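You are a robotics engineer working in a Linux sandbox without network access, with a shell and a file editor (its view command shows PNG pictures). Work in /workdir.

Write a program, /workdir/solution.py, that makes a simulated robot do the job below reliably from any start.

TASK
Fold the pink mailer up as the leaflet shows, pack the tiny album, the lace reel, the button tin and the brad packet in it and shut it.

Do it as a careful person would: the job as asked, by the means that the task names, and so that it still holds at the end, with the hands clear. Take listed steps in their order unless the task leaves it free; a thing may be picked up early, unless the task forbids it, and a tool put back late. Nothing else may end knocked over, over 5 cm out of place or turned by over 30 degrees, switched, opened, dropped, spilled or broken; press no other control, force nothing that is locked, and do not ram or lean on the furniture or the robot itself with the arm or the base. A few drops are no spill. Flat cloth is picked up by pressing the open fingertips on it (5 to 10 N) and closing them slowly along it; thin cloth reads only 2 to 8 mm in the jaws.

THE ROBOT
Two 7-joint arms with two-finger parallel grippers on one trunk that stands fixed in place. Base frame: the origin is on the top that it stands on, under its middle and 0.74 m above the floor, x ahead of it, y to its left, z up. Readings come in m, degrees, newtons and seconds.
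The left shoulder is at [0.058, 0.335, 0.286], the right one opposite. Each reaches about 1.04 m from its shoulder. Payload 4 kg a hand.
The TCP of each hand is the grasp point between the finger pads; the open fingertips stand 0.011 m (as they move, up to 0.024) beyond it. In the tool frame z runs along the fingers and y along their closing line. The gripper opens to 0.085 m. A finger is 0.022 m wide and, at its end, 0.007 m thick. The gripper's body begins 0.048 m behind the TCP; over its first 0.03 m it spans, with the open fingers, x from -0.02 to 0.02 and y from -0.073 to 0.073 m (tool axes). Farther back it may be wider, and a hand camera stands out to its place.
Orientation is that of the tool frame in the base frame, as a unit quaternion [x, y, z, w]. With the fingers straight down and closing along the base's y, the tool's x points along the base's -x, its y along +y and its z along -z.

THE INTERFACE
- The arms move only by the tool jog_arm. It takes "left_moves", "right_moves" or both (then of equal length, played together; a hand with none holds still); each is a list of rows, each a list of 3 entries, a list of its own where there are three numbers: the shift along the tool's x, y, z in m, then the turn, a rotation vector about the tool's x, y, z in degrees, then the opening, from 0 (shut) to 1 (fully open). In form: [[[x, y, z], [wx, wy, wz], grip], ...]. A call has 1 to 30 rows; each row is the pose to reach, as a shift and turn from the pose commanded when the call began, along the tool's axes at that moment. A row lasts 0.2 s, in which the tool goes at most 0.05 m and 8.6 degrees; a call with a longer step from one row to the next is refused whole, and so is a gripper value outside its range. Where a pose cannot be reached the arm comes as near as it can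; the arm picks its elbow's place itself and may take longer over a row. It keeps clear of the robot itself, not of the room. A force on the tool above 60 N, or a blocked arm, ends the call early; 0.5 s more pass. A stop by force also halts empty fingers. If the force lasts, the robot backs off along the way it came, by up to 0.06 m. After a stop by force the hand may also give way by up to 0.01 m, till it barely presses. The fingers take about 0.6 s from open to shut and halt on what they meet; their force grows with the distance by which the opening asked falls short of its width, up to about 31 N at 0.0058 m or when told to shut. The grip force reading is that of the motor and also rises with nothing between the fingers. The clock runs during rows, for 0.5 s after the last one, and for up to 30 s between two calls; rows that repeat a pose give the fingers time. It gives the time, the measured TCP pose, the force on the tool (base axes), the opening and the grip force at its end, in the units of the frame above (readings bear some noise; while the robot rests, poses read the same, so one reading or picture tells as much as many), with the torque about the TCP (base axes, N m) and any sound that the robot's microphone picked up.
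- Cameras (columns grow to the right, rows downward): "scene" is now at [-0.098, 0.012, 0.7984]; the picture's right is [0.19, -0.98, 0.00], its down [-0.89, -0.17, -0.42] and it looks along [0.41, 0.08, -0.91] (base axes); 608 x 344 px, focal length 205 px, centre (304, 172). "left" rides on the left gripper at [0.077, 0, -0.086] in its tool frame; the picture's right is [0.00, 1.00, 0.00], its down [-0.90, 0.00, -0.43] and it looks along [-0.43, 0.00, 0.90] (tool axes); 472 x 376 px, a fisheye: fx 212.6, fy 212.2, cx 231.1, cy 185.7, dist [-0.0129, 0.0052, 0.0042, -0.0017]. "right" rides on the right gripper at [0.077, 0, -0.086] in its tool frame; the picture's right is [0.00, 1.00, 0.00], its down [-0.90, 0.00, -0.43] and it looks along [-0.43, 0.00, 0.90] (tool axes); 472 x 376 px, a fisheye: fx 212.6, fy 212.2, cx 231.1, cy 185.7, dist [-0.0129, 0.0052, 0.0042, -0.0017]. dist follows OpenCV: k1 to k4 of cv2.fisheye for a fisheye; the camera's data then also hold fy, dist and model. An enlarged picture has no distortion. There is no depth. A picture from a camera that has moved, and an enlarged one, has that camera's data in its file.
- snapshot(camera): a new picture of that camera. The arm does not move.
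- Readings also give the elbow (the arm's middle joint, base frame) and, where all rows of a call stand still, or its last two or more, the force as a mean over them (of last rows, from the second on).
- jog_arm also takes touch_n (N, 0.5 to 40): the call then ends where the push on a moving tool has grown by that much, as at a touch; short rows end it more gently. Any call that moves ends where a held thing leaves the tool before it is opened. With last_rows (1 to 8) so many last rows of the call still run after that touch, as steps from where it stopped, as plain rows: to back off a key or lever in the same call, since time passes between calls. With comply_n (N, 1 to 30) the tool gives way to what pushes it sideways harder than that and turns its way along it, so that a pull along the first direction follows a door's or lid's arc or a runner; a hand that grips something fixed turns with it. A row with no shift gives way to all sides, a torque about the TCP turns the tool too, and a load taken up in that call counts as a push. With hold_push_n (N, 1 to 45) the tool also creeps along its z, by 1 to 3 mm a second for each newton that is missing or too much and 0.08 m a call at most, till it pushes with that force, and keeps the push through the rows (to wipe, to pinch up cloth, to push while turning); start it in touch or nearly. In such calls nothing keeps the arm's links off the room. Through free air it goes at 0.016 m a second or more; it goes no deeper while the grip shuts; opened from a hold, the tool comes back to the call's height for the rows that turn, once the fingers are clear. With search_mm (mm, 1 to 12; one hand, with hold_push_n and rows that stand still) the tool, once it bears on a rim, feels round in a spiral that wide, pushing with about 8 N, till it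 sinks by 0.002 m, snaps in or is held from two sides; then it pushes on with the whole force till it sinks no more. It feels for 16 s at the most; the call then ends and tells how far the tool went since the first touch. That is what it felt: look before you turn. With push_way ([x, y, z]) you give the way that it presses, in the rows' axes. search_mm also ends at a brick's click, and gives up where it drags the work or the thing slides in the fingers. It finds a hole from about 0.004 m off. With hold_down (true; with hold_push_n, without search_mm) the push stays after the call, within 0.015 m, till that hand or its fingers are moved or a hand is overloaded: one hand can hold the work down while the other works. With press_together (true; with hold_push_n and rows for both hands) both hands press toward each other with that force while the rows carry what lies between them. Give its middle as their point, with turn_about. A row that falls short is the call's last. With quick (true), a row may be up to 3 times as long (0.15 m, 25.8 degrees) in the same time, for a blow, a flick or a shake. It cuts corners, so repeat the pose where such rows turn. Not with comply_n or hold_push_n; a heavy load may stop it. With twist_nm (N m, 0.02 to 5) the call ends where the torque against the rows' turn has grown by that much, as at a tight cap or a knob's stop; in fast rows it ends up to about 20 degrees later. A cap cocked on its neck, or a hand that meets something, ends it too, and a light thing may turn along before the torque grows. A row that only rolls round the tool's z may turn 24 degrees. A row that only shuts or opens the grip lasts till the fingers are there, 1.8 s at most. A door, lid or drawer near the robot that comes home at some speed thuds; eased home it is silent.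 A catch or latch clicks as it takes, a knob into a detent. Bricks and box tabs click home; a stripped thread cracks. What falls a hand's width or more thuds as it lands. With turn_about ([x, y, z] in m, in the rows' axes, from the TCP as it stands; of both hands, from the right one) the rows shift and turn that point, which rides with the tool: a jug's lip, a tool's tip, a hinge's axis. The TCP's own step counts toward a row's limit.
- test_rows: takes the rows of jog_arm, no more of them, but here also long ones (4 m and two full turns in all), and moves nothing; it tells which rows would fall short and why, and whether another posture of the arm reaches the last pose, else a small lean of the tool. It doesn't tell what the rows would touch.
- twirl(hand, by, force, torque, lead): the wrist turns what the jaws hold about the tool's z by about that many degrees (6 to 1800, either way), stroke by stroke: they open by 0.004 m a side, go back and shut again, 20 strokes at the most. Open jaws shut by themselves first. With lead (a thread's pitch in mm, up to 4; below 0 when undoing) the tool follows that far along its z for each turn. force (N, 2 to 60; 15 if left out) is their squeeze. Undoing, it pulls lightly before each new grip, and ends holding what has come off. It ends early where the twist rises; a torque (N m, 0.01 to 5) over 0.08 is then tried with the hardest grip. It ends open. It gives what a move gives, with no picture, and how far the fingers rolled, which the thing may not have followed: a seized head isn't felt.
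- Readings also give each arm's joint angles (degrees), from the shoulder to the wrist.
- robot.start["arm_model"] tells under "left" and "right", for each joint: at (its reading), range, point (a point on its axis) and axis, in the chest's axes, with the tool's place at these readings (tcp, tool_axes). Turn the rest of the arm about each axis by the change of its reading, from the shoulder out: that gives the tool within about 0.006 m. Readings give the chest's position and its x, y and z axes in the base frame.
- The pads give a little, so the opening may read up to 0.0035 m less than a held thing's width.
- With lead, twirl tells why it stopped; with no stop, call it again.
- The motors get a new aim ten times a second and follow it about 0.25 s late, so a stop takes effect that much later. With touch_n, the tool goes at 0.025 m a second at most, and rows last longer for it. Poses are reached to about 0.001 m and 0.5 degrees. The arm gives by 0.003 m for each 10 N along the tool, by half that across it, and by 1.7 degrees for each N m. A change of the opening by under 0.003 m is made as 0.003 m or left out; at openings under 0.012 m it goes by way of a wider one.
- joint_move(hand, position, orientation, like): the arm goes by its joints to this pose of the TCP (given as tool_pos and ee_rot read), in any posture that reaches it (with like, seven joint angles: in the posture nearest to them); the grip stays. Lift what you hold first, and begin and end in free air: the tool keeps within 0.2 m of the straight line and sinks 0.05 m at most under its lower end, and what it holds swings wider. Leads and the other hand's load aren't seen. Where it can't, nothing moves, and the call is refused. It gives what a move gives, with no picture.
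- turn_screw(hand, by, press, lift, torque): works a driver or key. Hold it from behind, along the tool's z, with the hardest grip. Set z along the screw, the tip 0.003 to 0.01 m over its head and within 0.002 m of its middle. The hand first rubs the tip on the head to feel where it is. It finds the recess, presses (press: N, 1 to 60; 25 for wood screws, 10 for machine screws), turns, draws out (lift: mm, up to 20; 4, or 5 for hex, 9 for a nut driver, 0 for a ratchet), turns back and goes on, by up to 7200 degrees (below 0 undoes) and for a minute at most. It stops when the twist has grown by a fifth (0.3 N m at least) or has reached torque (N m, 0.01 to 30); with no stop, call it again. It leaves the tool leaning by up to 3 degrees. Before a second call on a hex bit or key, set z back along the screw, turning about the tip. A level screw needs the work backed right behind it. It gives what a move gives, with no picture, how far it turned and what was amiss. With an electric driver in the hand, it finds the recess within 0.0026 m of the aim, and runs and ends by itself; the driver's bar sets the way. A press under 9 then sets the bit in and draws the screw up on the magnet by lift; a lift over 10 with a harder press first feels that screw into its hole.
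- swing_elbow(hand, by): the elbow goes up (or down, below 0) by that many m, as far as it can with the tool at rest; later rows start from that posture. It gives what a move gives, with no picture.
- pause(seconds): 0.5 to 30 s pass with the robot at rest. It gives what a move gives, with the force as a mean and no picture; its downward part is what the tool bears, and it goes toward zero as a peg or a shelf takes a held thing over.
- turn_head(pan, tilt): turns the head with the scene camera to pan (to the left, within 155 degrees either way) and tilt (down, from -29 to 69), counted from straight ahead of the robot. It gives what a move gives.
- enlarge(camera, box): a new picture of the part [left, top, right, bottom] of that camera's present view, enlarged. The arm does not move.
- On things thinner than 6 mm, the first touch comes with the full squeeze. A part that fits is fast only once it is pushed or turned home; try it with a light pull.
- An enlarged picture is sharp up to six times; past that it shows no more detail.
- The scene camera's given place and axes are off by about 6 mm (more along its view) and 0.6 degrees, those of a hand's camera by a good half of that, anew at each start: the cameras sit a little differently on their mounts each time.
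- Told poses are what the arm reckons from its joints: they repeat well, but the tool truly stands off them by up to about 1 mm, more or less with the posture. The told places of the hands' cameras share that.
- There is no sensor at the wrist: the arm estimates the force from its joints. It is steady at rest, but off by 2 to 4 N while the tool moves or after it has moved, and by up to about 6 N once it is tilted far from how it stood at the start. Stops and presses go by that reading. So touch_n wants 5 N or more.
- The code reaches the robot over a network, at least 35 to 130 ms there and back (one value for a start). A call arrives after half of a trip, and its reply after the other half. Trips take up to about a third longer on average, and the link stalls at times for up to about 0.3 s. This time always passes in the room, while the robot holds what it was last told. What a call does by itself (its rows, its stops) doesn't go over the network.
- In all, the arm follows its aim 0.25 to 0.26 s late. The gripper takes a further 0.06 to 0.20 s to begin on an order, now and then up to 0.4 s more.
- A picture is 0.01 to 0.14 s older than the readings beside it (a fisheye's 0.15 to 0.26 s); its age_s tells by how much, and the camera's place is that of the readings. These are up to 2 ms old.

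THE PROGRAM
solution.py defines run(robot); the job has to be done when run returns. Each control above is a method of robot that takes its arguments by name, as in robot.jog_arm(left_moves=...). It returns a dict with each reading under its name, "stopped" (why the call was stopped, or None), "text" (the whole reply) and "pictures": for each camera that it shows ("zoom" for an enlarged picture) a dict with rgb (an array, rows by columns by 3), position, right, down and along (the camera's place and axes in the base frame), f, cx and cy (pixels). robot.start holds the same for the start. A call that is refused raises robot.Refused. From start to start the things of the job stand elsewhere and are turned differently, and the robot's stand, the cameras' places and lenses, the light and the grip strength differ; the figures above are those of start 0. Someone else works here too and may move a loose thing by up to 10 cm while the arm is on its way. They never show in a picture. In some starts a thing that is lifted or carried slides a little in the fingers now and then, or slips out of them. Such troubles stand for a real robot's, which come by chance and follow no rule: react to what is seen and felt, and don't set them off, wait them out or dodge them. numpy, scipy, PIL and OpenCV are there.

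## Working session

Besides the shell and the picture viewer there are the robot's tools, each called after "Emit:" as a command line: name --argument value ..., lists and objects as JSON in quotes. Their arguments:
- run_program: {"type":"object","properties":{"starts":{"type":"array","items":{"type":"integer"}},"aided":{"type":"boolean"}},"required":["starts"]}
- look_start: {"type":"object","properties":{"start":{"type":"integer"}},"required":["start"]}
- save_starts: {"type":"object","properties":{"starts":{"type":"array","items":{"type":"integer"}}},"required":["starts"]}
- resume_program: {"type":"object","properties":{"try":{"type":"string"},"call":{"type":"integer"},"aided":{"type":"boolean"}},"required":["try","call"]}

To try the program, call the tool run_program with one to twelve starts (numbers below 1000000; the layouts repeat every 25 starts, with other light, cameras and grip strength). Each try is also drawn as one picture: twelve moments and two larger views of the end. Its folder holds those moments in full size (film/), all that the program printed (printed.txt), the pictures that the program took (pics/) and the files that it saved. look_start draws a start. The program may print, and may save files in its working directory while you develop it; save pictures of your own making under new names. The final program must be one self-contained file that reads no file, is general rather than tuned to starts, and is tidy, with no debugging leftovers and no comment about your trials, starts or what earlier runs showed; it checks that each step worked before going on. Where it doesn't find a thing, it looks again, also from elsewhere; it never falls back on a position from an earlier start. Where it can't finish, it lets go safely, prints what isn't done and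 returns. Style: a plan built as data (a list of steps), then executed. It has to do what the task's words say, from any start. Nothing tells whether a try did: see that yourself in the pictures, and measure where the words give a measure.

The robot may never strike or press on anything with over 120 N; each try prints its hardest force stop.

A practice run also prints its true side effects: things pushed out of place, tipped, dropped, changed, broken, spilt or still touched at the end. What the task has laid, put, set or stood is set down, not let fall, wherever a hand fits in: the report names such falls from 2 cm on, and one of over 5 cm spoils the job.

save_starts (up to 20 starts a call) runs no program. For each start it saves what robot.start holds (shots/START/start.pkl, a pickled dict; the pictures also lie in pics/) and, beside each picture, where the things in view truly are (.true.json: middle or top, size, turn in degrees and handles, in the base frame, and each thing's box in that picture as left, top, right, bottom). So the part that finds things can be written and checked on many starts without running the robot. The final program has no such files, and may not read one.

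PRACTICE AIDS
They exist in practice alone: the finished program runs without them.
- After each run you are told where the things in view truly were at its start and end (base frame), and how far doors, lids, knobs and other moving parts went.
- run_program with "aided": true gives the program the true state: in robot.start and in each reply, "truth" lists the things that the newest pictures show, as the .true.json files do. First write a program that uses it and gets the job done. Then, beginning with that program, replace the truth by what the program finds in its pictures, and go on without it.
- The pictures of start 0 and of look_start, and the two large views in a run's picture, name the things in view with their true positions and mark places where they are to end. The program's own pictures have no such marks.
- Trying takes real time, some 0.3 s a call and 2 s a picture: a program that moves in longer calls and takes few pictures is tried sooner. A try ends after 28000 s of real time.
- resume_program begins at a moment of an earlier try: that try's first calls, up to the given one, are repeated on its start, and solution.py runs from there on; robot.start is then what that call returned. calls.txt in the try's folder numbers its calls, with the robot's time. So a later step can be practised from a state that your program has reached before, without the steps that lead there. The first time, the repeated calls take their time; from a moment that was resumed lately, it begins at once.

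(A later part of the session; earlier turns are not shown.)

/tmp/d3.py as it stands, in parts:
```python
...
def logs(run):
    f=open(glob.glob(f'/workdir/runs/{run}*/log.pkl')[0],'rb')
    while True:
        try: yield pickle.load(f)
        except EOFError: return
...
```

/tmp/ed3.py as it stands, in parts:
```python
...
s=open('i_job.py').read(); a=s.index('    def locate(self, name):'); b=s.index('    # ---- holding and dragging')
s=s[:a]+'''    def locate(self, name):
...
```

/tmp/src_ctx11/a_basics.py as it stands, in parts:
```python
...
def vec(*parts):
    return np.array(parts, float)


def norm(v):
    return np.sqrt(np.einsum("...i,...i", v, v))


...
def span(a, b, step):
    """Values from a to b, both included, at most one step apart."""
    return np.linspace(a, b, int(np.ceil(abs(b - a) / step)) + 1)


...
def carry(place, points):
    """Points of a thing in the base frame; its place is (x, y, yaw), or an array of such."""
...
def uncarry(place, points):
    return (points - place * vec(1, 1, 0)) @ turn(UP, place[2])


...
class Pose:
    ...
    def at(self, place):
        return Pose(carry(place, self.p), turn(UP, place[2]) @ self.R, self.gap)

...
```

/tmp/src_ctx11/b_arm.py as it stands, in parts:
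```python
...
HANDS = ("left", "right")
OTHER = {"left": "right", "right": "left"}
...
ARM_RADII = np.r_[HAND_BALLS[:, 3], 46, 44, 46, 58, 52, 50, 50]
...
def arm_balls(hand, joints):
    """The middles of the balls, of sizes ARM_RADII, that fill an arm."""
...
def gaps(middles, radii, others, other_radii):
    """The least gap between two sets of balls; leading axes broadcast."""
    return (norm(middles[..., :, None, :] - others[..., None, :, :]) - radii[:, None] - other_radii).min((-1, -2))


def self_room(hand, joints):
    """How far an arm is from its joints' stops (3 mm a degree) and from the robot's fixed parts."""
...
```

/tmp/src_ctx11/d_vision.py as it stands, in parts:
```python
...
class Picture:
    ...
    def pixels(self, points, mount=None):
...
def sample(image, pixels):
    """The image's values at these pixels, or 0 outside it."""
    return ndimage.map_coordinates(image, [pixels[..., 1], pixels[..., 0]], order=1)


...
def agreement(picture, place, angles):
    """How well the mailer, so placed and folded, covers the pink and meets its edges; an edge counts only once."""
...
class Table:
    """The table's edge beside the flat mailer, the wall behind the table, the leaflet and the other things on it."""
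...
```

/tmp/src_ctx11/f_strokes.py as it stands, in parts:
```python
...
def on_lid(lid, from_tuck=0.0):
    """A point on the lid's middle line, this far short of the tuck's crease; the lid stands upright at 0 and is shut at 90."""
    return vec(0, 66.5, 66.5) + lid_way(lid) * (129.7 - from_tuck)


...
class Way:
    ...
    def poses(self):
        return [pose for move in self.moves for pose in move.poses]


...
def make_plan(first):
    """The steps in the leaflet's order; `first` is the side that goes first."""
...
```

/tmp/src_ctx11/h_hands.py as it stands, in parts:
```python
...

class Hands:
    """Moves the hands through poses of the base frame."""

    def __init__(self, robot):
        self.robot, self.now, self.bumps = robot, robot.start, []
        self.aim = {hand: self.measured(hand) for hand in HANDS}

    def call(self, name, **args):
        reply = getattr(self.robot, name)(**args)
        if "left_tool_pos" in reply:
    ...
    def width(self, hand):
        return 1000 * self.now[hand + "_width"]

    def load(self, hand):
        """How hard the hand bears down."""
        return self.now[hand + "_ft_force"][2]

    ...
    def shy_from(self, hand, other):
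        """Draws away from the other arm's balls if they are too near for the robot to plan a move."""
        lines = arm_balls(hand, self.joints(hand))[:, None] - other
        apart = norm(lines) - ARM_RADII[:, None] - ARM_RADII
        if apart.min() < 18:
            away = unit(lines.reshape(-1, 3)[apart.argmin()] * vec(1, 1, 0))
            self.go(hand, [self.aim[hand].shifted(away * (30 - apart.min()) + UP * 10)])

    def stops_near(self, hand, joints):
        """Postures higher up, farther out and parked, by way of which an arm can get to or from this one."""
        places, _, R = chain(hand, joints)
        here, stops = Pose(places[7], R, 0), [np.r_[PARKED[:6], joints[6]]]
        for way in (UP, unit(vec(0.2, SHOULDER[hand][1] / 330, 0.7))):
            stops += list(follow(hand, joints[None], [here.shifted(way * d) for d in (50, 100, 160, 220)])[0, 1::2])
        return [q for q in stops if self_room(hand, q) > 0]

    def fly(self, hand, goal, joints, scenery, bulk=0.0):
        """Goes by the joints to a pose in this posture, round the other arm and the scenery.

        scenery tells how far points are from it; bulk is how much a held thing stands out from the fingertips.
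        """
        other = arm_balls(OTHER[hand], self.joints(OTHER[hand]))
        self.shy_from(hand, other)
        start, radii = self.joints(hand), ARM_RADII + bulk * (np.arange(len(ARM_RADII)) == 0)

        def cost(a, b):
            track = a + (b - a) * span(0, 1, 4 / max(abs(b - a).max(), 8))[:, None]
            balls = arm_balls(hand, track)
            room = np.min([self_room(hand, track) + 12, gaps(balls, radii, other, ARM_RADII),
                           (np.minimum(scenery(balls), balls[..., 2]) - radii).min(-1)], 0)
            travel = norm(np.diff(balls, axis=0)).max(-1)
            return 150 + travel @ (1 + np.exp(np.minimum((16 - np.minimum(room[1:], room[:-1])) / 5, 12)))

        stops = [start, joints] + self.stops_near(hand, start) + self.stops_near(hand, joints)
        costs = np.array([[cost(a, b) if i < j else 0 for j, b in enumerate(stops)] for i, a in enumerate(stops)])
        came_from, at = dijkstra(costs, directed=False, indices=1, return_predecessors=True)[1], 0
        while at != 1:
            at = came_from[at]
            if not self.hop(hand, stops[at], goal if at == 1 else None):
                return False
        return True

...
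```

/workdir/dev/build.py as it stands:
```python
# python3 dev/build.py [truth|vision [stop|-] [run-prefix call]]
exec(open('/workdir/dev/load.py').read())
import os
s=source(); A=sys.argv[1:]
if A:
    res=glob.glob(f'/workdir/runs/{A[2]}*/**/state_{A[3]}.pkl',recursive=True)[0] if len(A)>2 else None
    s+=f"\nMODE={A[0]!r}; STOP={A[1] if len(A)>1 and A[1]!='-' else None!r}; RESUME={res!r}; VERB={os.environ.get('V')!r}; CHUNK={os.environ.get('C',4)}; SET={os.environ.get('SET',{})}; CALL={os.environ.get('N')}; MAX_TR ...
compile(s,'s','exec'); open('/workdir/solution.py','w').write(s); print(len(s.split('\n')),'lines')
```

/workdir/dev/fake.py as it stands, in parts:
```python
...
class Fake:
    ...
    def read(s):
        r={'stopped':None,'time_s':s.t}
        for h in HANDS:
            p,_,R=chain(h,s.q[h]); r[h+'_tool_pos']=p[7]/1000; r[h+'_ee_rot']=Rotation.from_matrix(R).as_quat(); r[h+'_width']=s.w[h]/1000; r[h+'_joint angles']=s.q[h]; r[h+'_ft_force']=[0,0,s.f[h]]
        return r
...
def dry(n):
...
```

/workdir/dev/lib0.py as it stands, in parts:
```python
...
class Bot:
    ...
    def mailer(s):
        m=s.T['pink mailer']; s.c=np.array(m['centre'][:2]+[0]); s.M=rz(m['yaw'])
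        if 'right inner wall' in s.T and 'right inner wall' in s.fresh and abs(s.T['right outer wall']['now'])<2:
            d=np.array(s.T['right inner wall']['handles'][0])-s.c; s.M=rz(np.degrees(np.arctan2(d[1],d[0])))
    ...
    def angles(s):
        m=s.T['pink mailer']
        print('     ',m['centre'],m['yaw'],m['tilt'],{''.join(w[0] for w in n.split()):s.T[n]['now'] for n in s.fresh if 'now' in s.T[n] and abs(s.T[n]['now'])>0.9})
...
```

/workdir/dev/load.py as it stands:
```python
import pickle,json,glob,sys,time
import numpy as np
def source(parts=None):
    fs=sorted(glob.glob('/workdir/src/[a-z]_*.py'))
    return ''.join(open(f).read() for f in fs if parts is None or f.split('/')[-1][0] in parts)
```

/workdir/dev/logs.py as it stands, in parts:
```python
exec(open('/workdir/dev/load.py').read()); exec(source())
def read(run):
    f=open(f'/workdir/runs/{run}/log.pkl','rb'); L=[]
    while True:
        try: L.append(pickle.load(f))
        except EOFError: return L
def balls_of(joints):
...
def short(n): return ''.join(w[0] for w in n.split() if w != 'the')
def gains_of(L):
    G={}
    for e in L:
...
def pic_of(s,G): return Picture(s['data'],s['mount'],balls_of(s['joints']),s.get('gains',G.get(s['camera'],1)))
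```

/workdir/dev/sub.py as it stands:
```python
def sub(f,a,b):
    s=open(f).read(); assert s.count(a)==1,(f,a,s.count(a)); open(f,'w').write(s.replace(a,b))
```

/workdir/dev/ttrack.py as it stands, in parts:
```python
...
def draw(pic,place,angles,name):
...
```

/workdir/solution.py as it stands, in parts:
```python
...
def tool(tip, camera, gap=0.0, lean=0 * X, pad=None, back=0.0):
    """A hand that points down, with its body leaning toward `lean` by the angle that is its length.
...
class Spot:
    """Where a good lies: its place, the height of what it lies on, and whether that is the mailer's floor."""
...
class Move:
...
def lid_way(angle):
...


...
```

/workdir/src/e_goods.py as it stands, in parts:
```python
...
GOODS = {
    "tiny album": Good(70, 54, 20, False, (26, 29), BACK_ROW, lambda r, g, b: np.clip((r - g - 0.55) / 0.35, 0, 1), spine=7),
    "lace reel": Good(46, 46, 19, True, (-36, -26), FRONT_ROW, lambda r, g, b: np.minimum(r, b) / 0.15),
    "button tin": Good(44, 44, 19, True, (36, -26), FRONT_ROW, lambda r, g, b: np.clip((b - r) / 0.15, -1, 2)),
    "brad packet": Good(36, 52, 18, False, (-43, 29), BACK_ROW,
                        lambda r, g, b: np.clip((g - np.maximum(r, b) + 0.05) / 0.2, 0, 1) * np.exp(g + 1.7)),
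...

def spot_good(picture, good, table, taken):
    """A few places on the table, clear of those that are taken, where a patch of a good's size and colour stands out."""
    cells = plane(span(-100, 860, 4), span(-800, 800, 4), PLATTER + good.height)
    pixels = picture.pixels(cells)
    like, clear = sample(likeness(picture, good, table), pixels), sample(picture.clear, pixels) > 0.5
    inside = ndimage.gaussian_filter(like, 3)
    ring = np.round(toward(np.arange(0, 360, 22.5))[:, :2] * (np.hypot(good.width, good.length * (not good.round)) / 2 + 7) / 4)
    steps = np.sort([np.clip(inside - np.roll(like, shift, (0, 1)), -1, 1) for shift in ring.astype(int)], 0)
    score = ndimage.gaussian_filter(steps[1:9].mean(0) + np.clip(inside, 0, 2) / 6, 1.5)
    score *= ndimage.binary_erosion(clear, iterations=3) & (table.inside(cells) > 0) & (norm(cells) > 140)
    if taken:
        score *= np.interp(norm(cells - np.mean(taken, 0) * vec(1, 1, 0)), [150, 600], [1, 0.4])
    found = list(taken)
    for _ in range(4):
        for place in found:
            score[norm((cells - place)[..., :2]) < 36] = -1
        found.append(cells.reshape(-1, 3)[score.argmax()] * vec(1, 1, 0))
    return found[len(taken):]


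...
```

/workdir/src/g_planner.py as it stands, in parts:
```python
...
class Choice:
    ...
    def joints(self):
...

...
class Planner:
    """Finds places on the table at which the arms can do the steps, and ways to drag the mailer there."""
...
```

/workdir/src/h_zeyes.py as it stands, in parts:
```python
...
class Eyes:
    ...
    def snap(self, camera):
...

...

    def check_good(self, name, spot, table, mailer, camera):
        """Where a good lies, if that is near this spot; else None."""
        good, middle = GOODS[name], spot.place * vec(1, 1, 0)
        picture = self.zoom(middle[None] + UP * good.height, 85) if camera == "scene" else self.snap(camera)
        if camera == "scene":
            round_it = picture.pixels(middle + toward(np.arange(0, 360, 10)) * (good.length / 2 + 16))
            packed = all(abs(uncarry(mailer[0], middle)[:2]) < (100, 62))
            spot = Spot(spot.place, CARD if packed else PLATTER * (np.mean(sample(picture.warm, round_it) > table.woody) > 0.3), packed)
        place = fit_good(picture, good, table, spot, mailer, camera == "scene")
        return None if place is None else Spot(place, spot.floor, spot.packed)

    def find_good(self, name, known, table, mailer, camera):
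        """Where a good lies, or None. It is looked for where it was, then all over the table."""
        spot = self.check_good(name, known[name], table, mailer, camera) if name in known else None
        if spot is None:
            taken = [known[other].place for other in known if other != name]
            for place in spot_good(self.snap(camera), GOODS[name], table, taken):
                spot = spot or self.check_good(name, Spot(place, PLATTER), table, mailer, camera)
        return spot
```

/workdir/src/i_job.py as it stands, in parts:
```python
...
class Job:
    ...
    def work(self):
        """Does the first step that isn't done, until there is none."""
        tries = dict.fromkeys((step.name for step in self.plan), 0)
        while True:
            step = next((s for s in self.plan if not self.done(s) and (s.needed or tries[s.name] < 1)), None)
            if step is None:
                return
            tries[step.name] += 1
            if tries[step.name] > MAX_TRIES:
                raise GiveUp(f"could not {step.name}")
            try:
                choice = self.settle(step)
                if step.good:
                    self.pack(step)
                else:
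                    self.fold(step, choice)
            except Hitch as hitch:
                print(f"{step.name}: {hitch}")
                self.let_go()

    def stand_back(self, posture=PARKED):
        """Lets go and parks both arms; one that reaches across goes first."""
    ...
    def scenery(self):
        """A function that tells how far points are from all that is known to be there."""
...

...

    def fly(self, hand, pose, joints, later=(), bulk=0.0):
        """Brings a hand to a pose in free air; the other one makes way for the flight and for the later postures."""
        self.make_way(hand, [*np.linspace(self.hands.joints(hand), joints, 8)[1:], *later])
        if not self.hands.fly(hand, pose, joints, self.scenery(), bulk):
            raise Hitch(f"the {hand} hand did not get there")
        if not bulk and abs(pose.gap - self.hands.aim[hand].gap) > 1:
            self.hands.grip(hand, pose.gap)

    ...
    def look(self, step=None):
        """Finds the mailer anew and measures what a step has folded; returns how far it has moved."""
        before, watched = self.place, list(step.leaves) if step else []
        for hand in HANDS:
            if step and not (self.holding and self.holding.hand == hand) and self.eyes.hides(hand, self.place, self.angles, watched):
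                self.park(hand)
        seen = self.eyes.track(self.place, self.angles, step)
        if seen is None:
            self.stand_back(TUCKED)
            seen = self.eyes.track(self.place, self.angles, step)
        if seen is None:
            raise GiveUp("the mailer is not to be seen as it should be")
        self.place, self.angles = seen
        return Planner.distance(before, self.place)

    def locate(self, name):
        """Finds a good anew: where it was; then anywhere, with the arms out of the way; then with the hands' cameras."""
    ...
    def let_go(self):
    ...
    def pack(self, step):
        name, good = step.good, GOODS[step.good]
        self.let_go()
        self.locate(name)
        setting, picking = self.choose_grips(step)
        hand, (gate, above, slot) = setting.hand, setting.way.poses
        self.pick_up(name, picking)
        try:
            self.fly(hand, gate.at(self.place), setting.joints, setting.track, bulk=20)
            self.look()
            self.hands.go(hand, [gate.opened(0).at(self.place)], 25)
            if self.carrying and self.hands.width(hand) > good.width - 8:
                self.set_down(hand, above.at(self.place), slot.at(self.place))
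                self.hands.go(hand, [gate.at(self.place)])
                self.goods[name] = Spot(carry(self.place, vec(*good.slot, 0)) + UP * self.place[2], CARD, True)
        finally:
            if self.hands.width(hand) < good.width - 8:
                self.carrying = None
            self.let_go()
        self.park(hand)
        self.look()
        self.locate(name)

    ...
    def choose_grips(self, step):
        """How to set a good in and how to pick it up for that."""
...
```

View /workdir/pics/s.png

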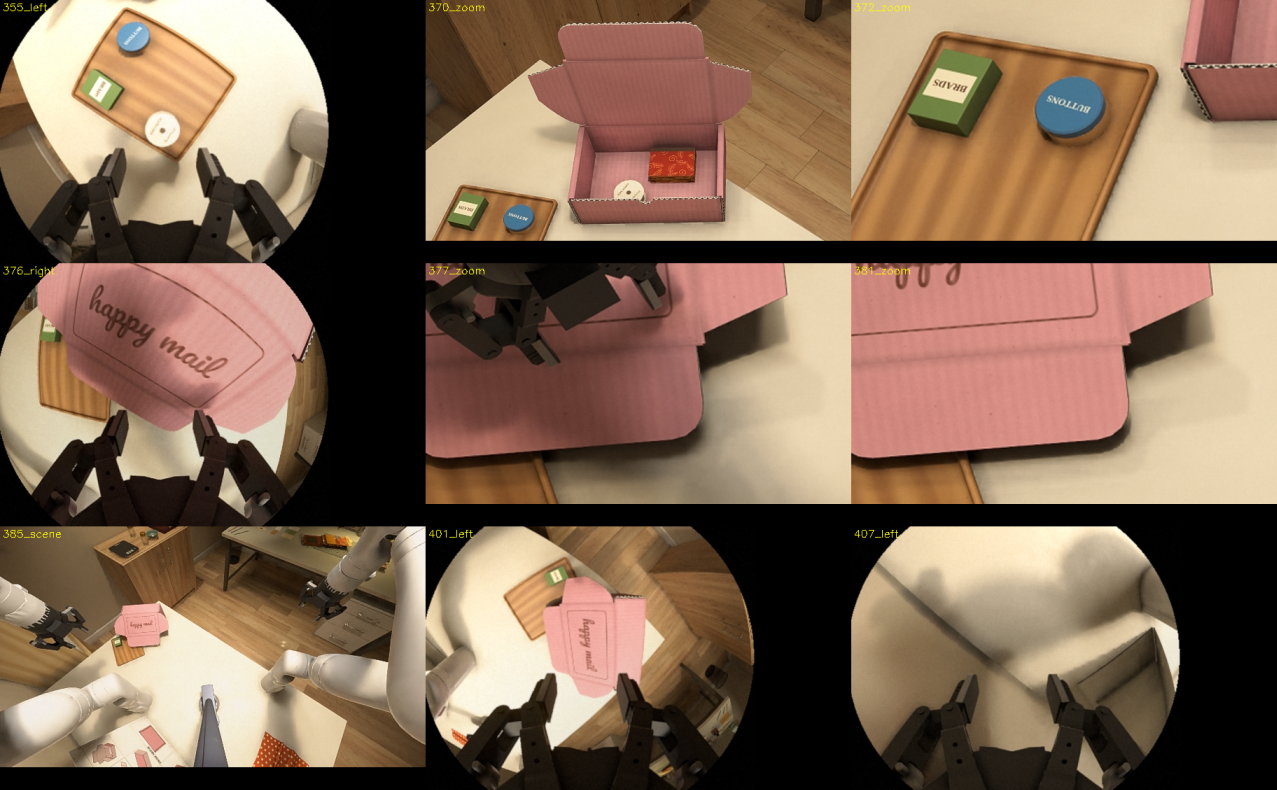

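```bash
cd /workdir; cat > dev/tfly.py <<'EOF'
exec(open('/workdir/dev/logs.py').read())
exec(open('/workdir/dev/fake.py').read().split('def dry(n)')[0].split('exec(source())')[1])
run,n=sys.argv[1],int(sys.argv[2])
L=read(run); s=pickle.load(open(f'/workdir/runs/{run}/state_{n}.pkl','rb'))
shots=[x for e in L for x in e['shots']]; sh=[x for x in shots if x['n']<=n+1][-1]; nx=[x for x in shots if x['n']>n+1][0]
print(sh['n'],sh['joints'],nx['n'],nx['joints'])
rob=Fake({h+'_joint angles':sh['joints'][h] for h in HANDS}); JOB=job=Job(rob); LOG=[]
job.place,job.angles,job.goods=s['place'],s['angles'],{k:Spot(**v) for k,v in s['goods'].items()}
job.table=t=Table.__new__(Table); vars(t).update(s['table']); job.plan=make_plan(s['first'])
job.planner=Planner(t,vec(-98,0,800),job.goods)
step=[x for x in job.plan if sys.argv[3] in x.name][0]
setting,picking=job.choose_grips(step); print(job.place,setting.hand,setting.room,picking.room,picking.joints.round(),setting.joints.round())
jm=rob.joint_move
def j(hand,position,orientation,like):
    q0=rob.q[hand]; tr=q0+(np.array(like)-q0)*np.linspace(0,1,30)[:,None]; b=arm_balls(hand,tr)
    print('move',hand,q0.round(),np.round(like),'room',(job.scenery()(b)-ARM_RADII).min(1).round().astype(int).tolist()); print('  tcp',b[::4,0].round().astype(int).tolist())
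    return jm(hand,position,orientation,like)
rob.joint_move=j
job.fly(picking.hand,picking.way.poses[0].at(picking.place),picking.joints,picking.track)
EOF
python3 dev/tfly.py 107_start289 326 tin
```

```text
327 {'left': array([-11.1,  -0.1,   4.2,  95. ,  -0.1,  70.2, -31.4]), 'right': array([-4.8, -0.4, 10.2, 95.5,  0.4, 69.8, 67.6])} 331 {'left': array([-11.1,  -0.1,   4.2,  95. ,  -0.1,  70.2, -31.4]), 'right': array([ 62.6,  59.3,   0.1,  45.8,   5.7,  66.6, -34.5])}
[457.93528932  87.38267749 -96.95012726] right 152.64082918892268 167.41020515678792 [ 49.  42.  -0.  86.  17.  45. 113.] [ 56.  37.  -0.  94.  18.  44. 104.]
move right [-5. -0. 10. 96.  0. 70. 68.] [ 48.  31.  -2.  64.  13.  78. 121.] room [415, 402, 388, 374, 360, 346, 332, 318, 304, 291, 278, 265, 252, 240, 229, 218, 207, 190, 173, 156, 138, 122, 106, 91, 78, 68, 62, 61, 61, 64]
  tcp [[439, -434, 373], [475, -384, 371], [504, -326, 368], [525, -260, 363], [535, -189, 355], [533, -113, 346], [519, -37, 334], [492, 39, 321]]
move right [ 48.  31.  -2.  64.  13.  78. 121.] [ 48.  35.  -2.  79.  15.  59. 117.] room [64, 60, 56, 53, 49, 46, 43, 40, 37, 35, 33, 31, 29, 28, 27, 27, 27, 27, 26, 25, 25, 24, 25, 25, 25, 25, 26, 26, 26, 26]
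  tcp [[483, 58, 317], [485, 59, 300], [486, 60, 283], [486, 61, 267], [486, 61, 250], [486, 60, 234], [485, 59, 217], [483, 58, 201]]
move right [ 48.  35.  -2.  79.  15.  59. 117.] [ 49.  42.  -0.  86.  17.  45. 113.] room [26, 26, 26, 25, 25, 25, 23, 21, 18, 16, 14, 12, 10, 9, 8, 8, 8, 8, 8, 7, 7, 8, 8, 8, 8, 8, 8, 8, 8, 9]
  tcp [[483, 58, 197], [484, 59, 183], [485, 59, 169], [485, 59, 155], [485, 59, 141], [485, 59, 127], [484, 59, 114], [483, 58, 100]]
```

```bash
cd /workdir; python3 dev/tfly.py 107_start289 326 button; grep -n "flight" runs/107_start289/printed.txt
```

```text
327 {'left': array([-11.1,  -0.1,   4.2,  95. ,  -0.1,  70.2, -31.4]), 'right': array([-4.8, -0.4, 10.2, 95.5,  0.4, 69.8, 67.6])} 331 {'left': array([-11.1,  -0.1,   4.2,  95. ,  -0.1,  70.2, -31.4]), 'right': array([ 62.6,  59.3,   0.1,  45.8,   5.7,  66.6, -34.5])}
[457.93528932  87.38267749 -96.95012726] right 149.93905981167794 82.41535789688785 [ 64.  58.  -0.  48.   6.  65. -36.] [ 53.  36.  -0.  93.  12.  47. -68.]
move right [-5. -0. 10. 96.  0. 70. 68.] [ 51.  33.  -1.  75.   5.  63. -24.] room [415, 401, 386, 371, 356, 340, 324, 308, 292, 276, 259, 242, 225, 205, 186, 167, 148, 130, 111, 91, 70, 49, 30, 16, 17, 27, 39, 47, 54, 64]
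  tcp [[439, -434, 373], [478, -376, 361], [508, -309, 347], [526, -234, 330], [530, -153, 311], [519, -70, 288], [492, 13, 264], [449, 93, 237]]
move right [ 51.  33.  -1.  75.   5.  63. -24.] [ 64.  58.  -0.  48.   6.  65. -36.] room [64, 63, 62, 62, 61, 62, 62, 62, 63, 64, 66, 67, 68, 70, 72, 73, 76, 78, 79, 80, 78, 76, 74, 74, 73, 74, 74, 75, 72, 67]
  tcp [[436, 111, 230], [436, 138, 216], [435, 164, 202], [432, 190, 186], [428, 215, 168], [421, 239, 150], [413, 262, 131], [403, 284, 111]]
```

```bash
cd /workdir; sed -n '/^class Outline/,/^def fit_mounts/p' src/d_vision.py; cat dev/ttrack.py; python3 - <<'EOF'
exec(open('/workdir/dev/logs.py').read())
L=read('107_start281'); e=[e for e in L if e['kind']=='track' and e['step']=='shut the lid'][0]
cv2.imwrite('/workdir/pics/s.png',e['shots'][-1]['data']['rgb'][...,::-1]); print({short(k):round(v) for k,v in e['seen'][1].items()},{short(k):round(v) for k,v in e['angles'].items()})
L=read('107_start289')
for e in L:
    if e['kind']=='good' and e['seen'] and e['shots'][-1]['n']>327: print(e['shots'][-1]['n'],e['camera'],e['seen'])
EOF
```

```text
class Outline:
    """The card's edges, looked for within reach of where they should be.

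    An edge shows against the background, or as a dull line on the pink where its cut face is turned to the eye.
    A panel that is seen edge-on shows none.
    """

    def __init__(self, picture, place, angles, reach):
        self.picture, self.eye, frames = picture, uncarry(place, picture.eye), folded(angles)
        points, out = rims(frames, self.eye)
        rays, along = unit(points - self.eye), np.einsum("nij,nj->ni", frames[0][RIM_PANEL], np.cross(UP, RIM_OUT))
        across = unit(np.cross(along, rays))
        across *= np.sign(np.sum(across * out, 1, keepdims=True))
        shows = np.all([np.isinf(first_hit(frames, self.eye, points + across * d)) for d in (3, 4 + reach / 2)], 0)
        if reach < 7:
            shows |= RIM_CUT & (np.sum(out * rays, 1) < -0.55) & (first_hit(frames, self.eye, points + across * 1.5) > -4)
        shows &= abs(np.sum(frames[0][RIM_PANEL, :, 2] * rays, 1)) > 0.07
        pixels = picture.pixels(carry(place, points))
        chosen = np.flatnonzero(shows & (norm(across) > 0.5) & (sample(picture.clear, pixels) > 0.5))
        pixels, normals = pixels[chosen], picture.pixels(carry(place, points + across))[chosen] - pixels[chosen]
        scale, normals = norm(normals), unit(normals)
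        offset, inside, outside = picture.step_down(picture.pink, pixels, normals, reach * picture.scale(place * vec(1, 1, 0)))
        self.panel = RIM_PANEL[chosen]
        self.found = (inside > PINK) & (outside < inside - 0.045) & (abs(offset) < reach * scale + 0.5)
        self.index, self.seen, self.normals = (a[self.found] for a in (chosen, pixels + normals * offset[:, None], normals / scale[:, None]))

    def misses(self, place, angles, mount=None):
        """How far the edges that were found lie from where these values put them."""
        points = carry(place, rims(folded(angles), self.eye)[0][self.index])
        return np.sum((self.picture.pixels(points, mount) - self.seen) * self.normals, 1)

    def share(self, name="floor"):
        """How much was found of the edges of a panel and of all that hang on it."""
        family = [name]
        for other, panel in PANELS.items():
            family += [other] * (panel[0] in family)
        own = self.found[np.isin(list(PANELS), family)[self.panel]]
        return (own.sum() + 3) / (len(own) + 3)


def cover(picture, place, angles, names=PANELS):
    """The pixels that the named panels cover."""
    mask = np.zeros(picture.card.shape, np.uint8)
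    for R, t, name in zip(*folded(angles), PANELS):
        if name in names:
            cv2.fillPoly(mask, [np.int32(16 * picture.pixels(carry(place, flat_points(PANELS[name][3]) @ R.T + t)))], 1, shift=4)
    return mask


def agreement(picture, place, angles):
    """How well the mailer, so placed and folded, covers the pink and meets its edges; an edge counts only once."""
    scale, outline = picture.scale(place * vec(1, 1, 0)), Outline(picture, place, angles, 3)
    edges = np.zeros(picture.card.shape, np.uint8)
    for pixel in np.int32(outline.seen * 16).tolist():
        cv2.circle(edges, pixel, int(64 * scale), 1, -1, shift=4)
    area = np.sum((picture.card - 0.5) * picture.clear * cover(picture, place, angles)) / 40 + edges.sum() / 90
    return area / scale ** 2 - 0.45 * np.sum(~outline.found)


def refine(picture, place, angles, give, reaches):
    """Fits the place, and the angles of the panels that may give by so many degrees, to the edges."""
    def unpack(values):
        return values[:3], {**angles, **{name: np.clip(a, *swing_range(name)) for name, a in zip(give, values[3:])}}

    values = prior = np.r_[place, [angles[name] for name in give]]
    for reach in reaches:
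        outline = Outline(picture, *unpack(values), reach)
        if outline.found.sum() > 10:
            values = solve(lambda v: outline.misses(*unpack(v)), values, prior, np.r_[10, 10, 4, list(give.values())])[0]
    return unpack(values)


def fit_mailer(picture, place, guesses, loose, watched):
    """The place and angles that explain a picture, starting from guesses at the angles of which the first is the likeliest.

    Only the loose panels can have turned. The watched ones are tried at all angles, and others whose edges are missed
    at those that are not much farther folded.
    """
    def give(angles):
        return {name: 6.0 if name in watched else 3.0 if abs(angles[name]) > 8 else 0.7 for name in loose}

    fits = [refine(picture, place, angles, give(angles), (14, 8, 5, 4)) for angles in guesses]
    place, angles = fits[np.argmax([agreement(picture, *fit) + 3 * (fit is fits[0]) for fit in fits])]
    for _ in range(4):
        outline = Outline(picture, place, angles, 3.5)
        doubts = [name for name in loose if "top" not in name and (name in watched or outline.share(name) < 0.7)]
        turns = [(name, a) for name in doubts for a in span(*swing_range(name), 4)
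                 if abs(a - angles[name]) > 3 and (name in watched or a < max(guess[name] for guess in guesses) + 35)]
        gains = [agreement(picture, place, {**angles, name: a}) - (3 if name in watched else 5) for name, a in turns]
        if not turns or max(gains) < agreement(picture, place, angles):
            break
        name, a = turns[np.argmax(gains)]
        place, angles = refine(picture, place, {**angles, name: a}, {**give(angles), name: 6.0}, (6, 4))
    return refine(picture, place, angles, give(angles), (3,))


def search_mailer(picture, angles, near=None):
    """The place at which the mailer, so folded, lies most in the pink; anywhere, or within a hand's width of `near`."""
    pink, points = np.maximum(picture.card, 0.5 * (1 - picture.clear)), cloud(angles)

    def best_near(place, reach, swing, step, thin):
        places = place + grid(span(-reach, reach, step), span(-reach, reach, step), span(-swing, swing, step / 2)).reshape(-1, 3)
        blurred = cv2.GaussianBlur(pink, (0, 0), max(0.5, 0.4 * step * picture.scale(place * vec(1, 1, 0))))
        score = sample(blurred, picture.pixels(carry(places, points[::thin]))).mean(1)
        return score.max(), places[score.argmax()]

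    def home_in(place, reach):
        for search in ((reach, 30, 20, 4), (21, 10, 7, 2), (6, 3, 2, 1)):
            score, place = best_near(place, *search)
        return score, place

    if near is not None:
        return home_in(near, 140)[1]
    cells = plane(span(0, 750, 10), span(-600, 600, 10))
    density = ndimage.gaussian_filter(sample(pink * picture.clear, picture.pixels(cells)), 10)
    middle = cells.reshape(-1, 3)[density.argmax()]
    return max((home_in(middle + UP * yaw, 220) for yaw in range(0, 360, 60)), key=lambda found: found[0])[1]


def fit_mounts(looks, cameras):
# replays the tracker on logged pictures, feeding it its own earlier results
import sys,time
exec(open('/workdir/dev/logs.py').read())
import os; ALL=os.environ.get('ALL')
def draw(pic,place,angles,name):
    im=cv2.resize(np.ascontiguousarray(pic.data['rgb'][...,::-1]),None,fx=2,fy=2,interpolation=cv2.INTER_CUBIC)
    o=Outline(pic,place,angles,3)
    for R,t,panel in zip(*folded(angles),PANELS.values()):
        cv2.polylines(im,[np.int32((pic.pixels(carry(place,flat_points(panel[3])@R.T+t))*2+.5)*16)],True,(255,200,0),1,cv2.LINE_AA,4)
    for p in o.seen: cv2.circle(im,tuple(np.int32(p*2+.5)),2,(0,160,0),-1)
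    cv2.imwrite(f'/workdir/pics/{name}.png',im)
def replay(run,only=None,show=()):
    plan={s.name:s for s in make_plan(-1)}; angles=dict(FLAT); place=None; worst=[]; t0=time.time()
    L=read(run); G=gains_of(L); print(G)
    for i,e in enumerate(L):
        if e['kind']!='track': continue
        s=e['shots'][-1]; T=s['truth']; step=plan.get(e['step'])
        pic=pic_of(s,G)
        if only is not None:
            if i not in only: continue
            angles=dict(e['angles'])
        eyes=Eyes(None); n=[0]
        def zoom(*a): n[0]+=1; return pic
        eyes.snap=lambda c: pic; eyes.zoom=zoom
        seen=eyes.track(e['place']+np.random.RandomState(i).randn(3)*(2,2,.7),angles,step)
        if n[0]>1: print(run,i,'searches',n[0],'FAILED' if seen is None else '')
        if seen is None: angles=dict(e['seen'][1]) if e['seen'] else angles; continue
        place,angles=seen
        sh=Outline(pic,place,angles,3).share()
        err=place-s['place'] if s['place'] is not None else vec(0,0,0); err[2]=wrap(err[2]); worst.append(err)
        off=' '.join(f"{short(n)} {angles[n]:.0f}/{T[n]['now']:.0f}" for n in PANELS if n in T and 'now' in T[n] and (abs(angles[n]-T[n]['now'])>(7.5 if 'top' not in n and 'inner' not in n else 13) or ALL and step and n in step.least))
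        if (step and ALL) or off or norm(err*(1,1,2))>3.2 or sh<.85 or only: print(run,i,short(e['step'] or '-'),'share %.2f'%sh,err.round(1),off)
        if i in show: draw(pic,place,angles,f't{i}')
    w=np.array(worst); print(run,'mean',w.mean(0).round(2),'sd',w.std(0).round(2),'secs/look %.2f'%((time.time()-t0)/len(w)))
if __name__=='__main__':
    only=[int(x) for x in sys.argv[2].split(',')] if len(sys.argv)>2 else None
    for run in sys.argv[1].split(','): replay(run,only,only or ())
{'f': 0, 'fw': 89, 'bw': 89, 'l': 55, 't': 90, 'lfe': 91, 'lbe': 90, 'low': 87, 'lwt': 92, 'liw': 89, 'lw': 94, 'rfe': 91, 'rbe': 90, 'row': 88, 'rwt': 92, 'riw': 89, 'rw': 101} {'f': 0, 'fw': 89, 'bw': 89, 'l': -2, 't': 66, 'lfe': 91, 'lbe': 90, 'low': 87, 'lwt': 92, 'liw': 89, 'lw': 95, 'rfe': 91, 'rbe': 90, 'row': 88, 'rwt': 92, 'riw': 89, 'rw': 100}
359 left {'place': array([-44.        , 577.83333333,   0.        ]), 'floor': 4.0, 'packed': False}
```

```bash
cd /workdir; python3 - <<'EOF'
import sys; sys.argv=['x']
exec(open('/workdir/dev/ttrack.py').read().split("if __name__")[0])
L=read('107_start281'); G=gains_of(L); e=[e for e in L if e['kind']=='track' and e['step']=='shut the lid'][0]
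pic=pic_of(e['shots'][-1],G); place,angles=e['seen']
draw(pic,place,angles,'a'); true={**angles,'lid':91}; draw(pic,place,true,'b')
print([(a,round(agreement(pic,place,{**angles,'lid':a}))) for a in range(40,94,4)])
cv2.imwrite('pics/s.png',cv2.resize(np.hstack([cv2.imread('pics/a.png'),cv2.imread('pics/b.png')]),None,fx=.55,fy=.55,interpolation=cv2.INTER_AREA))
EOF
```

```text
[(40, 527), (44, 526), (48, 526), (52, 528), (56, 527), (60, 525), (64, 511), (68, 509), (72, 522), (76, 522), (80, 523), (84, 523), (88, 523), (92, 523)]
```

View /workdir/pics/s.png

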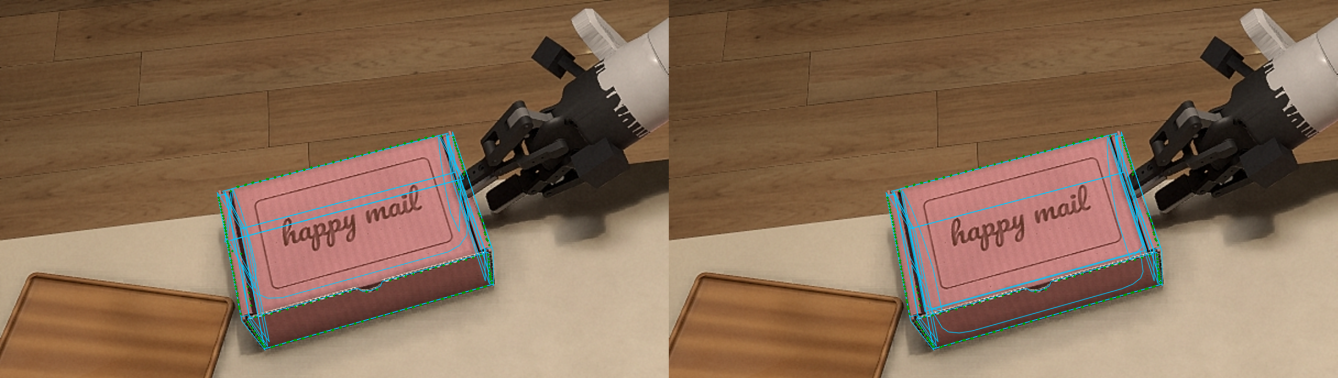

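```bash
cd /workdir; cat src/a_basics.py | sed -n '1,200p'
```

```text
"""Folds the pink mailer, packs the four goods into it and shuts it.

Lengths are in mm and angles in degrees, except at the robot's interface. The mailer's own frame has its
origin under the middle of its floor, x along the front wall, y toward the lid and z up.
"""
import contextlib
import functools
import itertools
from dataclasses import dataclass, field

import cv2
import numpy as np
from scipy import ndimage, sparse
from scipy.sparse.csgraph import dijkstra
from scipy.spatial import cKDTree
from scipy.spatial.transform import Rotation

X, Y, UP = np.eye(3)
SIDES = {-1: "left", 1: "right"}


class GiveUp(Exception):
    """The job cannot be finished; the text says why."""


# ---------------------------------------------------------------- geometry

def vec(*parts):
    return np.array(parts, float)


def norm(v):
    return np.sqrt(np.einsum("...i,...i", v, v))


def unit(v):
    return v / np.maximum(norm(v), 1e-9)[..., None]


def sin(a):
    return np.sin(np.radians(a))


def cos(a):
    return np.cos(np.radians(a))


def heading(v):
    return np.degrees(np.arctan2(v[..., 1], v[..., 0]))


def toward(a):
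    return np.stack([cos(a), sin(a), 0 * np.asarray(a)], -1)


def wrap(a):
    return (a + 180) % 360 - 180


def turn(axis, angle):
    return Rotation.from_rotvec(unit(axis) * np.radians(angle)).as_matrix()


def span(a, b, step):
    """Values from a to b, both included, at most one step apart."""
    return np.linspace(a, b, int(np.ceil(abs(b - a) / step)) + 1)


def grid(*axes):
    return np.stack(np.meshgrid(*axes, indexing="ij"), -1)


def plane(xs, ys, z=0.0):
    return grid(xs, ys, [z])[:, :, 0]


def flat_points(points):
    return np.c_[points, np.zeros(len(points))]


def arc(hinge, out, angle, radius):
    """A point of a flap that lay along `out` and has risen by this angle."""
    return hinge + radius * (out * cos(angle) + UP * sin(angle))


def carry(place, points):
    """Points of a thing in the base frame; its place is (x, y, yaw), or an array of such."""
    place, points = np.asarray(place, float), np.asarray(points, float)
    x, y, yaw = (place[..., i].reshape(place.shape[:-1] + (1,) * (points.ndim - 1)) for i in range(3))
    c, s = cos(yaw), sin(yaw)
    u, v = points[..., 0], points[..., 1]
    return np.stack([x + c * u - s * v, y + s * u + c * v, points[..., 2] + 0 * x], -1)


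def uncarry(place, points):
    return (points - place * vec(1, 1, 0)) @ turn(UP, place[2])


def finger_reach(gap):
    """How far the fingertips stand beyond the TCP."""
    return 24.0 - 0.935 * (56.9 - np.sqrt(57.1 ** 2 - (gap / 2 - 4.9) ** 2))


@dataclass
class Pose:
    """A hand's TCP, its axes and the gap between its fingers."""
    p: np.ndarray
    R: np.ndarray
    gap: float

    def shifted(self, d):
        return Pose(self.p + d, self.R, self.gap)

    def opened(self, gap):
        return Pose(self.p, self.R, gap)

    def at(self, place):
        return Pose(carry(place, self.p), turn(UP, place[2]) @ self.R, self.gap)

    @property
    def tip(self):
        return self.p + self.R[:, 2] * finger_reach(self.gap)


def aimed(tip, fingers, camera, gap=0.0):
    """The pose with the fingertips' middle at tip, the fingers along one way and the camera toward another."""
    z = unit(fingers)
    x = unit(camera - z * (camera @ z))
    return Pose(tip - z * finger_reach(gap), np.column_stack([x, np.cross(z, x), z]), gap)


def tool(tip, camera, gap=0.0, lean=0 * X, pad=None, back=0.0):
    """A hand that points down, with its body leaning toward `lean` by the angle that is its length.

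    With `pad`, the point given is not the middle but on the finger that lies that way: on its pad, or `back` behind it.
    """
    tilt = turn(np.cross(UP, lean), norm(lean))
    pose = aimed(np.asarray(tip, float), tilt @ -UP, tilt @ camera, gap)
    if pad is None:
        return pose
    return pose.shifted(-pose.R[:, 1] * np.sign(pose.R[:, 1] @ pad) * (gap / 2 + back))


def touching(pose, normal):
    """Draws shut fingers back from a surface through their tips' middle, till they just touch it."""
    return pose.shifted(normal * (abs(normal @ pose.R[:, :2]) @ (11, 8)))


def rows_through(start, path, step=48.0):
    """Poses along a path that are near enough to each other for one row each."""
    rows = []
    for a, b in zip([start] + path, path):
        swing = Rotation.from_matrix(a.R.T @ b.R).as_rotvec()
        n = max(1, int(np.ceil(max(norm(b.p - a.p) / step, np.degrees(norm(swing)) / 8.0) - 1e-6)))
        rows += [Pose(a.p + (b.p - a.p) * t, a.R @ Rotation.from_rotvec(swing * t).as_matrix(), b.gap)
                 for t in np.arange(1, n + 1) / n]
    return rows
```

```bash
cd /workdir; cat > /tmp/ed5.py <<'EOF'
exec(open('/workdir/dev/sub.py').read())
s=open('h_hands.py').read(); a=s.index('    def fly(self'); b=s.index('        stops = [start, joints]')
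s=s[:a]+'''    def fly(self, hand, goal, joints, scenery):
        """Goes by the joints to a pose in this posture, round the other arm and wide of the scenery.

        scenery tells how far points are from it. Only near the flight's ends may the hand come closer than CLEARANCE.
        """
        def clearance(balls):
            return (np.minimum(scenery(balls), balls[..., 2]) - radii).min(-1)

        def cost(a, b):
            track = a + (b - a) * span(0, 1, 3 / max(abs(b - a).max(), 8))[:, None]
            balls = arm_balls(hand, track)
            wanted = np.minimum((at_ends + norm(balls[:, None, 0] - ends[:, 0]) / 3).min(1), CLEARANCE)
            room = np.minimum(self_room(hand, track) + 12, gaps(balls, radii, other, ARM_RADII))
            risk = np.exp(np.minimum(np.maximum(wanted - clearance(balls), 16 - room) / 5, 12))
            return 150 + norm(np.diff(balls, axis=0)).max(-1) @ (1 + np.maximum(risk[1:], risk[:-1]))

        other = arm_balls(OTHER[hand], self.joints(OTHER[hand]))
        self.shy_from(hand, other)
        start, radii = self.joints(hand), np.r_[ARM_RADII[0] + self.width(hand) / 2, ARM_RADII[1:]]
        ends = arm_balls(hand, np.array([start, joints]))
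        at_ends = clearance(ends)
'''+s[b:]
open('h_hands.py','w').write(s)
sub('h_hands.py','for d in (50, 100, 160, 220)])','for d in (50, 100, 150, 200, 250, 300)])')
sub('h_hands.py','''class Hands:
''','''CLEARANCE = 50.0


class Hands:
''')
sub('i_job.py','def fly(self, hand, pose, joints, later=(), bulk=0.0):','def fly(self, hand, pose, joints, later=()):')
sub('i_job.py','self.scenery(), bulk):','self.scenery()):')
sub('i_job.py','if not bulk and abs(','if not self.carrying and abs(')
sub('i_job.py','setting.track, bulk=20)','setting.track)')
sub('i_job.py','''                print(f"{step.name}: {hitch}")
                self.let_go()
''','''                print(f"{step.name}: {hitch}")
                self.let_go()
                self.look()
''')
sub('h_zeyes.py','''        """Where a good lies, or None. It is looked for where it was, then all over the table."""
        spot = self.check_good(name, known[name], table, mailer, camera) if name in known else None
        if spot is None:
            taken = [known[other].place for other in known if other != name]
            for place in spot_good(self.snap(camera), GOODS[name], table, taken):
''','''        """Where a good lies, or None. It is looked for where it was, then round there and on the way to the mailer."""
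        spot = self.check_good(name, known[name], table, mailer, camera) if name in known else None
        if spot is None:
            taken = [known[other].place for other in known if other != name]
            trail = np.linspace(known[name].place, mailer[0], 6) if name in known else None
            for place in spot_good(self.snap(camera), GOODS[name], table, taken, trail):
''')
sub('e_goods.py','''def spot_good(picture, good, table, taken):
    """A few places on the table, clear of those that are taken, where a patch of a good's size and colour stands out."""
''','''def spot_good(picture, good, table, taken, trail):
    """A few places on the table where a patch of a good's size and colour stands out.

    They are clear of the places that are taken, and near those of the trail if there is one.
    """
''')
sub('e_goods.py','''    if taken:
        score *=''','''    if trail is not None:
        score *= norm((cells[:, :, None] - trail)[..., :2]).min(-1) < 200
    elif taken:
        score *=''')
sub('e_goods.py','''        found.append(cells.reshape(-1, 3)[score.argmax()] * vec(1, 1, 0))
''','''        if score.max() > 0:
            found.append(cells.reshape(-1, 3)[score.argmax()] * vec(1, 1, 0))
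''')
sub('h_zeyes.py','''    def check_good(self''','''    def lid_from_side(self, hand, place, angles):
        """The lid's angle, which the head can't tell once it leans over the mailer: where its far corner leaves the pink."""
        picture = self.snap(hand)
        far = -np.sign(uncarry(place, picture.eye)[0])
        lids = np.arange(92, 0, -2)
        corners = np.array([[on_lid(lid, d) + far * X * x for d in (4, 10, 16, 22) for x in (86, 92)] for lid in lids])
        pink = sample(picture.card, picture.pixels(carry(place, corners))).mean(1) > 0.5
        return lids[max(pink.argmin() - 1, 0)] + 2 if pink[0] else angles["lid"]

    def check_good(self''')
EOF
cd src && python3 /tmp/ed5.py; cd ..; python3 dev/tfly.py 107_start289 326 button; grep -n "sl " runs/107_start281/printed.txt; sed -n '370,392p' runs/107_start281/calls.txt | tr '\n' ';'
```

```text
327 {'left': array([-11.1,  -0.1,   4.2,  95. ,  -0.1,  70.2, -31.4]), 'right': array([-4.8, -0.4, 10.2, 95.5,  0.4, 69.8, 67.6])} 331 {'left': array([-11.1,  -0.1,   4.2,  95. ,  -0.1,  70.2, -31.4]), 'right': array([ 62.6,  59.3,   0.1,  45.8,   5.7,  66.6, -34.5])}
[457.93528932  87.38267749 -96.95012726] right 149.93905981167794 82.41535789688785 [ 64.  58.  -0.  48.   6.  65. -36.] [ 53.  36.  -0.  93.  12.  47. -68.]
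move right [-5. -0. 10. 96.  0. 70. 68.] [ 64.  34.  -1.  54.   5.  84. -35.] room [415, 400, 385, 369, 354, 338, 322, 307, 291, 273, 255, 237, 217, 196, 176, 157, 139, 124, 111, 103, 101, 104, 109, 116, 126, 138, 152, 168, 185, 206]
  tcp [[439, -434, 373], [481, -364, 376], [510, -281, 377], [521, -189, 374], [512, -93, 369], [482, 4, 362], [431, 95, 351], [360, 177, 338]]
move right [ 64.  34.  -1.  54.   5.  84. -35.] [ 64.  58.  -0.  48.   6.  65. -36.] room [206, 202, 196, 190, 185, 179, 174, 169, 164, 159, 155, 151, 148, 144, 142, 139, 138, 135, 133, 127, 121, 115, 109, 104, 99, 94, 89, 84, 75, 67]
  tcp [[339, 195, 335], [350, 213, 306], [360, 229, 277], [369, 244, 246], [378, 257, 214], [386, 269, 182], [393, 279, 148], [399, 287, 114]]
30:#359 t=931 sl L54 w0 -> 55 moved [0, 1, 0] rwt=93 riw=86 rw=95
31:#379 t=957 sl L53 w0 -> 92 moved [0, 0, 0] rwt=93 riw=86 rw=95
370 910.4 s jog_arm;371 912.8 s jog_arm;372 914.0 s jog_arm;373 917.6 s jog_arm;374 920.5 s jog_arm;375 924.8 s jog_arm;376 926.2 s jog_arm;377 927.6 s joint_move;378 931.4 s joint_move;379 931.5 s enlarge;380 935.1 s joint_move;381 936.1 s jog_arm;382 937.3 s jog_arm;383 939.7 s jog_arm;384 941.1 s jog_arm;385 945.2 s jog_arm;386 951.2 s jog_arm;387 952.6 s jog_arm;388 956.8 s joint_move;389 956.9 s enlarge;390 958.6 s jog_arm;391 963.1 s joint_move;
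```

```bash
cd /workdir; cat > /tmp/ed6.py <<'EOF'
exec(open('/workdir/dev/sub.py').read())
sub('i_job.py','''        self.place, self.angles = seen
''','''        self.place, self.angles = seen
        if step and "lid" in step.least and self.holding:
            self.angles["lid"] = self.eyes.lid_from_side(self.holding.hand, *seen)
''')
EOF
cd src && python3 /tmp/ed6.py; cd ..; T=2 python3 dev/build.py vision - 107_start281 359; cat >> solution.py <<'EOF'
_mp = make_plan
def make_plan(first):
    plan = _mp(first)
    for w in plan[-1].ways:
        good = list(w.moves)
        s = np.sign(good[0].poses[0].R[0, 0])
        def rear_pad(lid, from_tuck, gap, lean):
            return tool(on_lid(lid, from_tuck) + lid_way(lid - 90) * 1.5 - s * X * 25, s * X, gap, Y * lean, pad=Y)
        w.moves = good[:2] + [Move([rear_pad(a, 30, 85, 8) for a in span(32, 93, 5)], 6), good[-1]]
    return plan
MAX_TRIES = 1
EOF
```

```text
2234 lines
```

Emit:
resume_program --try "107_start281" --call 359 --aided true

```text
start 281: the program ran to its end; ended at 952 s after 22 calls; force stops 0; side effects: none; picture: runs/108_start281/film.png
truly, at the start (base frame, m): pink mailer middle [0.204, -0.138, 0.002], turned 143.0 degrees; tiny album middle [0.313, 0.279, 0.014], turned 166.0 degrees; pink mailer inside top [0.201, -0.141, 0.003], turned 143.0 degrees; lace reel middle [0.232, 0.304, 0.014], turned 163.0 degrees; button tin middle [0.342, 0.375, 0.014], turned 155.0 degrees; brad packet middle [0.264, 0.399, 0.013], turned 159.0 degrees; pink mailer front wall middle [0.264, -0.059, 0.002], turned to 0.0 degrees (shut 90.0, open 0.0); pink mailer left front ear middle [0.37, -0.142, 0.002], turned to -0.0 degrees (shut 90.0, open 0.0); pink mailer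 right front ear middle [0.156, 0.022, 0.002], turned to -0.0 degrees (shut 90.0, open 0.0); wooden goods platter middle [0.289, 0.338, 0.005], turned 163.0 degrees; pink mailer left outer wall middle [0.316, -0.224, 0.002], turned to 0.0 degrees (shut 90.0, open 0.0); pink mailer left wall top middle [0.344, -0.245, 0.002], turned to 0.0 degrees (shut 90.0, open 0.0); pink mailer right outer wall middle [0.092, -0.052, 0.002], turned to 0.0 degrees (shut 90.0, open 0.0)
truly, at the end (base frame, m): pink mailer middle [0.369, 0.098, 0.002], turned -81.0 degrees; tiny album middle [0.402, 0.077, 0.013], turned 8.0 degrees; pink mailer inside top [0.373, 0.098, 0.003], turned -81.0 degrees; lace reel middle [0.353, 0.132, 0.013], turned 110.0 degrees; button tin middle [0.34, 0.057, 0.013], turned -30.0 degrees; brad packet middle [0.399, 0.145, 0.021], turned 99.0 degrees; pink mailer left lid wing middle [0.354, 0.192, 0.092], turned to 92.8 degrees (shut 90.0, open 0.0); pink mailer left wall top middle [0.353, 0.202, 0.066], turned to 91.1 degrees (shut 90.0, open 0.0); wooden goods platter middle [0.302, 0.34, 0.005], turned 162.0 degrees; pink mailer left outer wall middle [0.352, 0.205, 0.034], turned to 89.6 degrees (shut 90.0, open 0.0); pink mailer left inner wall middle [0.353, 0.198, 0.034], turned to 88.3 degrees (shut 90.0, open 0.0); pink mailer lid middle [0.385, 0.1, 0.11], turned to 47.4 degrees (shut 90.0, open 0.0); pink mailer tuck flap middle [0.309, 0.088, 0.149], turned to 48.9 degrees (shut 90.0, open 0.0)
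truly, parts that move: pink mailer front wall turns from 90 (shut) to 0 (open) degrees: 0 at the start, 0 to 160.1 on the way, 90.5 at the end; pink mailer left front ear turns from 90 (shut) to 0 (open) degrees: -0 at the start, -74.7 to 150.8 on the way, 89.6 at the end; pink mailer right front ear turns from 90 (shut) to 0 (open) degrees: -0 at the start, -74.7 to 152 on the way, 90 at the end; pink mailer left outer wall turns from 90 (shut) to 0 (open) degrees: 0 at the start, -0.1 to 90.4 on the way, 89.6 at the end; pink mailer left wall top turns from 90 (shut) to 0 (open) degrees: 0 at the start, -0.2 to 93.2 on the way, 91.1 at the end; pink mailer right outer wall turns from 90 (shut) to 0 (open) degrees: 0 at the start, -0.1 to 90.4 on the way, 89.6 at the end; pink mailer left inner wall turns from 90 (shut) to 0 (open) degrees: 0 at the start, 0 to 124 on the way, 88.3 at the end; pink mailer left back ear turns from 90 (shut) to 0 (open) degrees: 0 at the start, -31.7 to 151.3 on the way, 89.6 at the end
   track 377 error [0.1 0.4 0.5] t 90/49
#360 t=943 sl L68 w0 -> 50 moved [-2, -2, -1] l=47 t=49 liw=88 lw=93 rwt=92 riw=87 rw=96
Stopped: could not shut the lid.
Not done: shut the lid
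```

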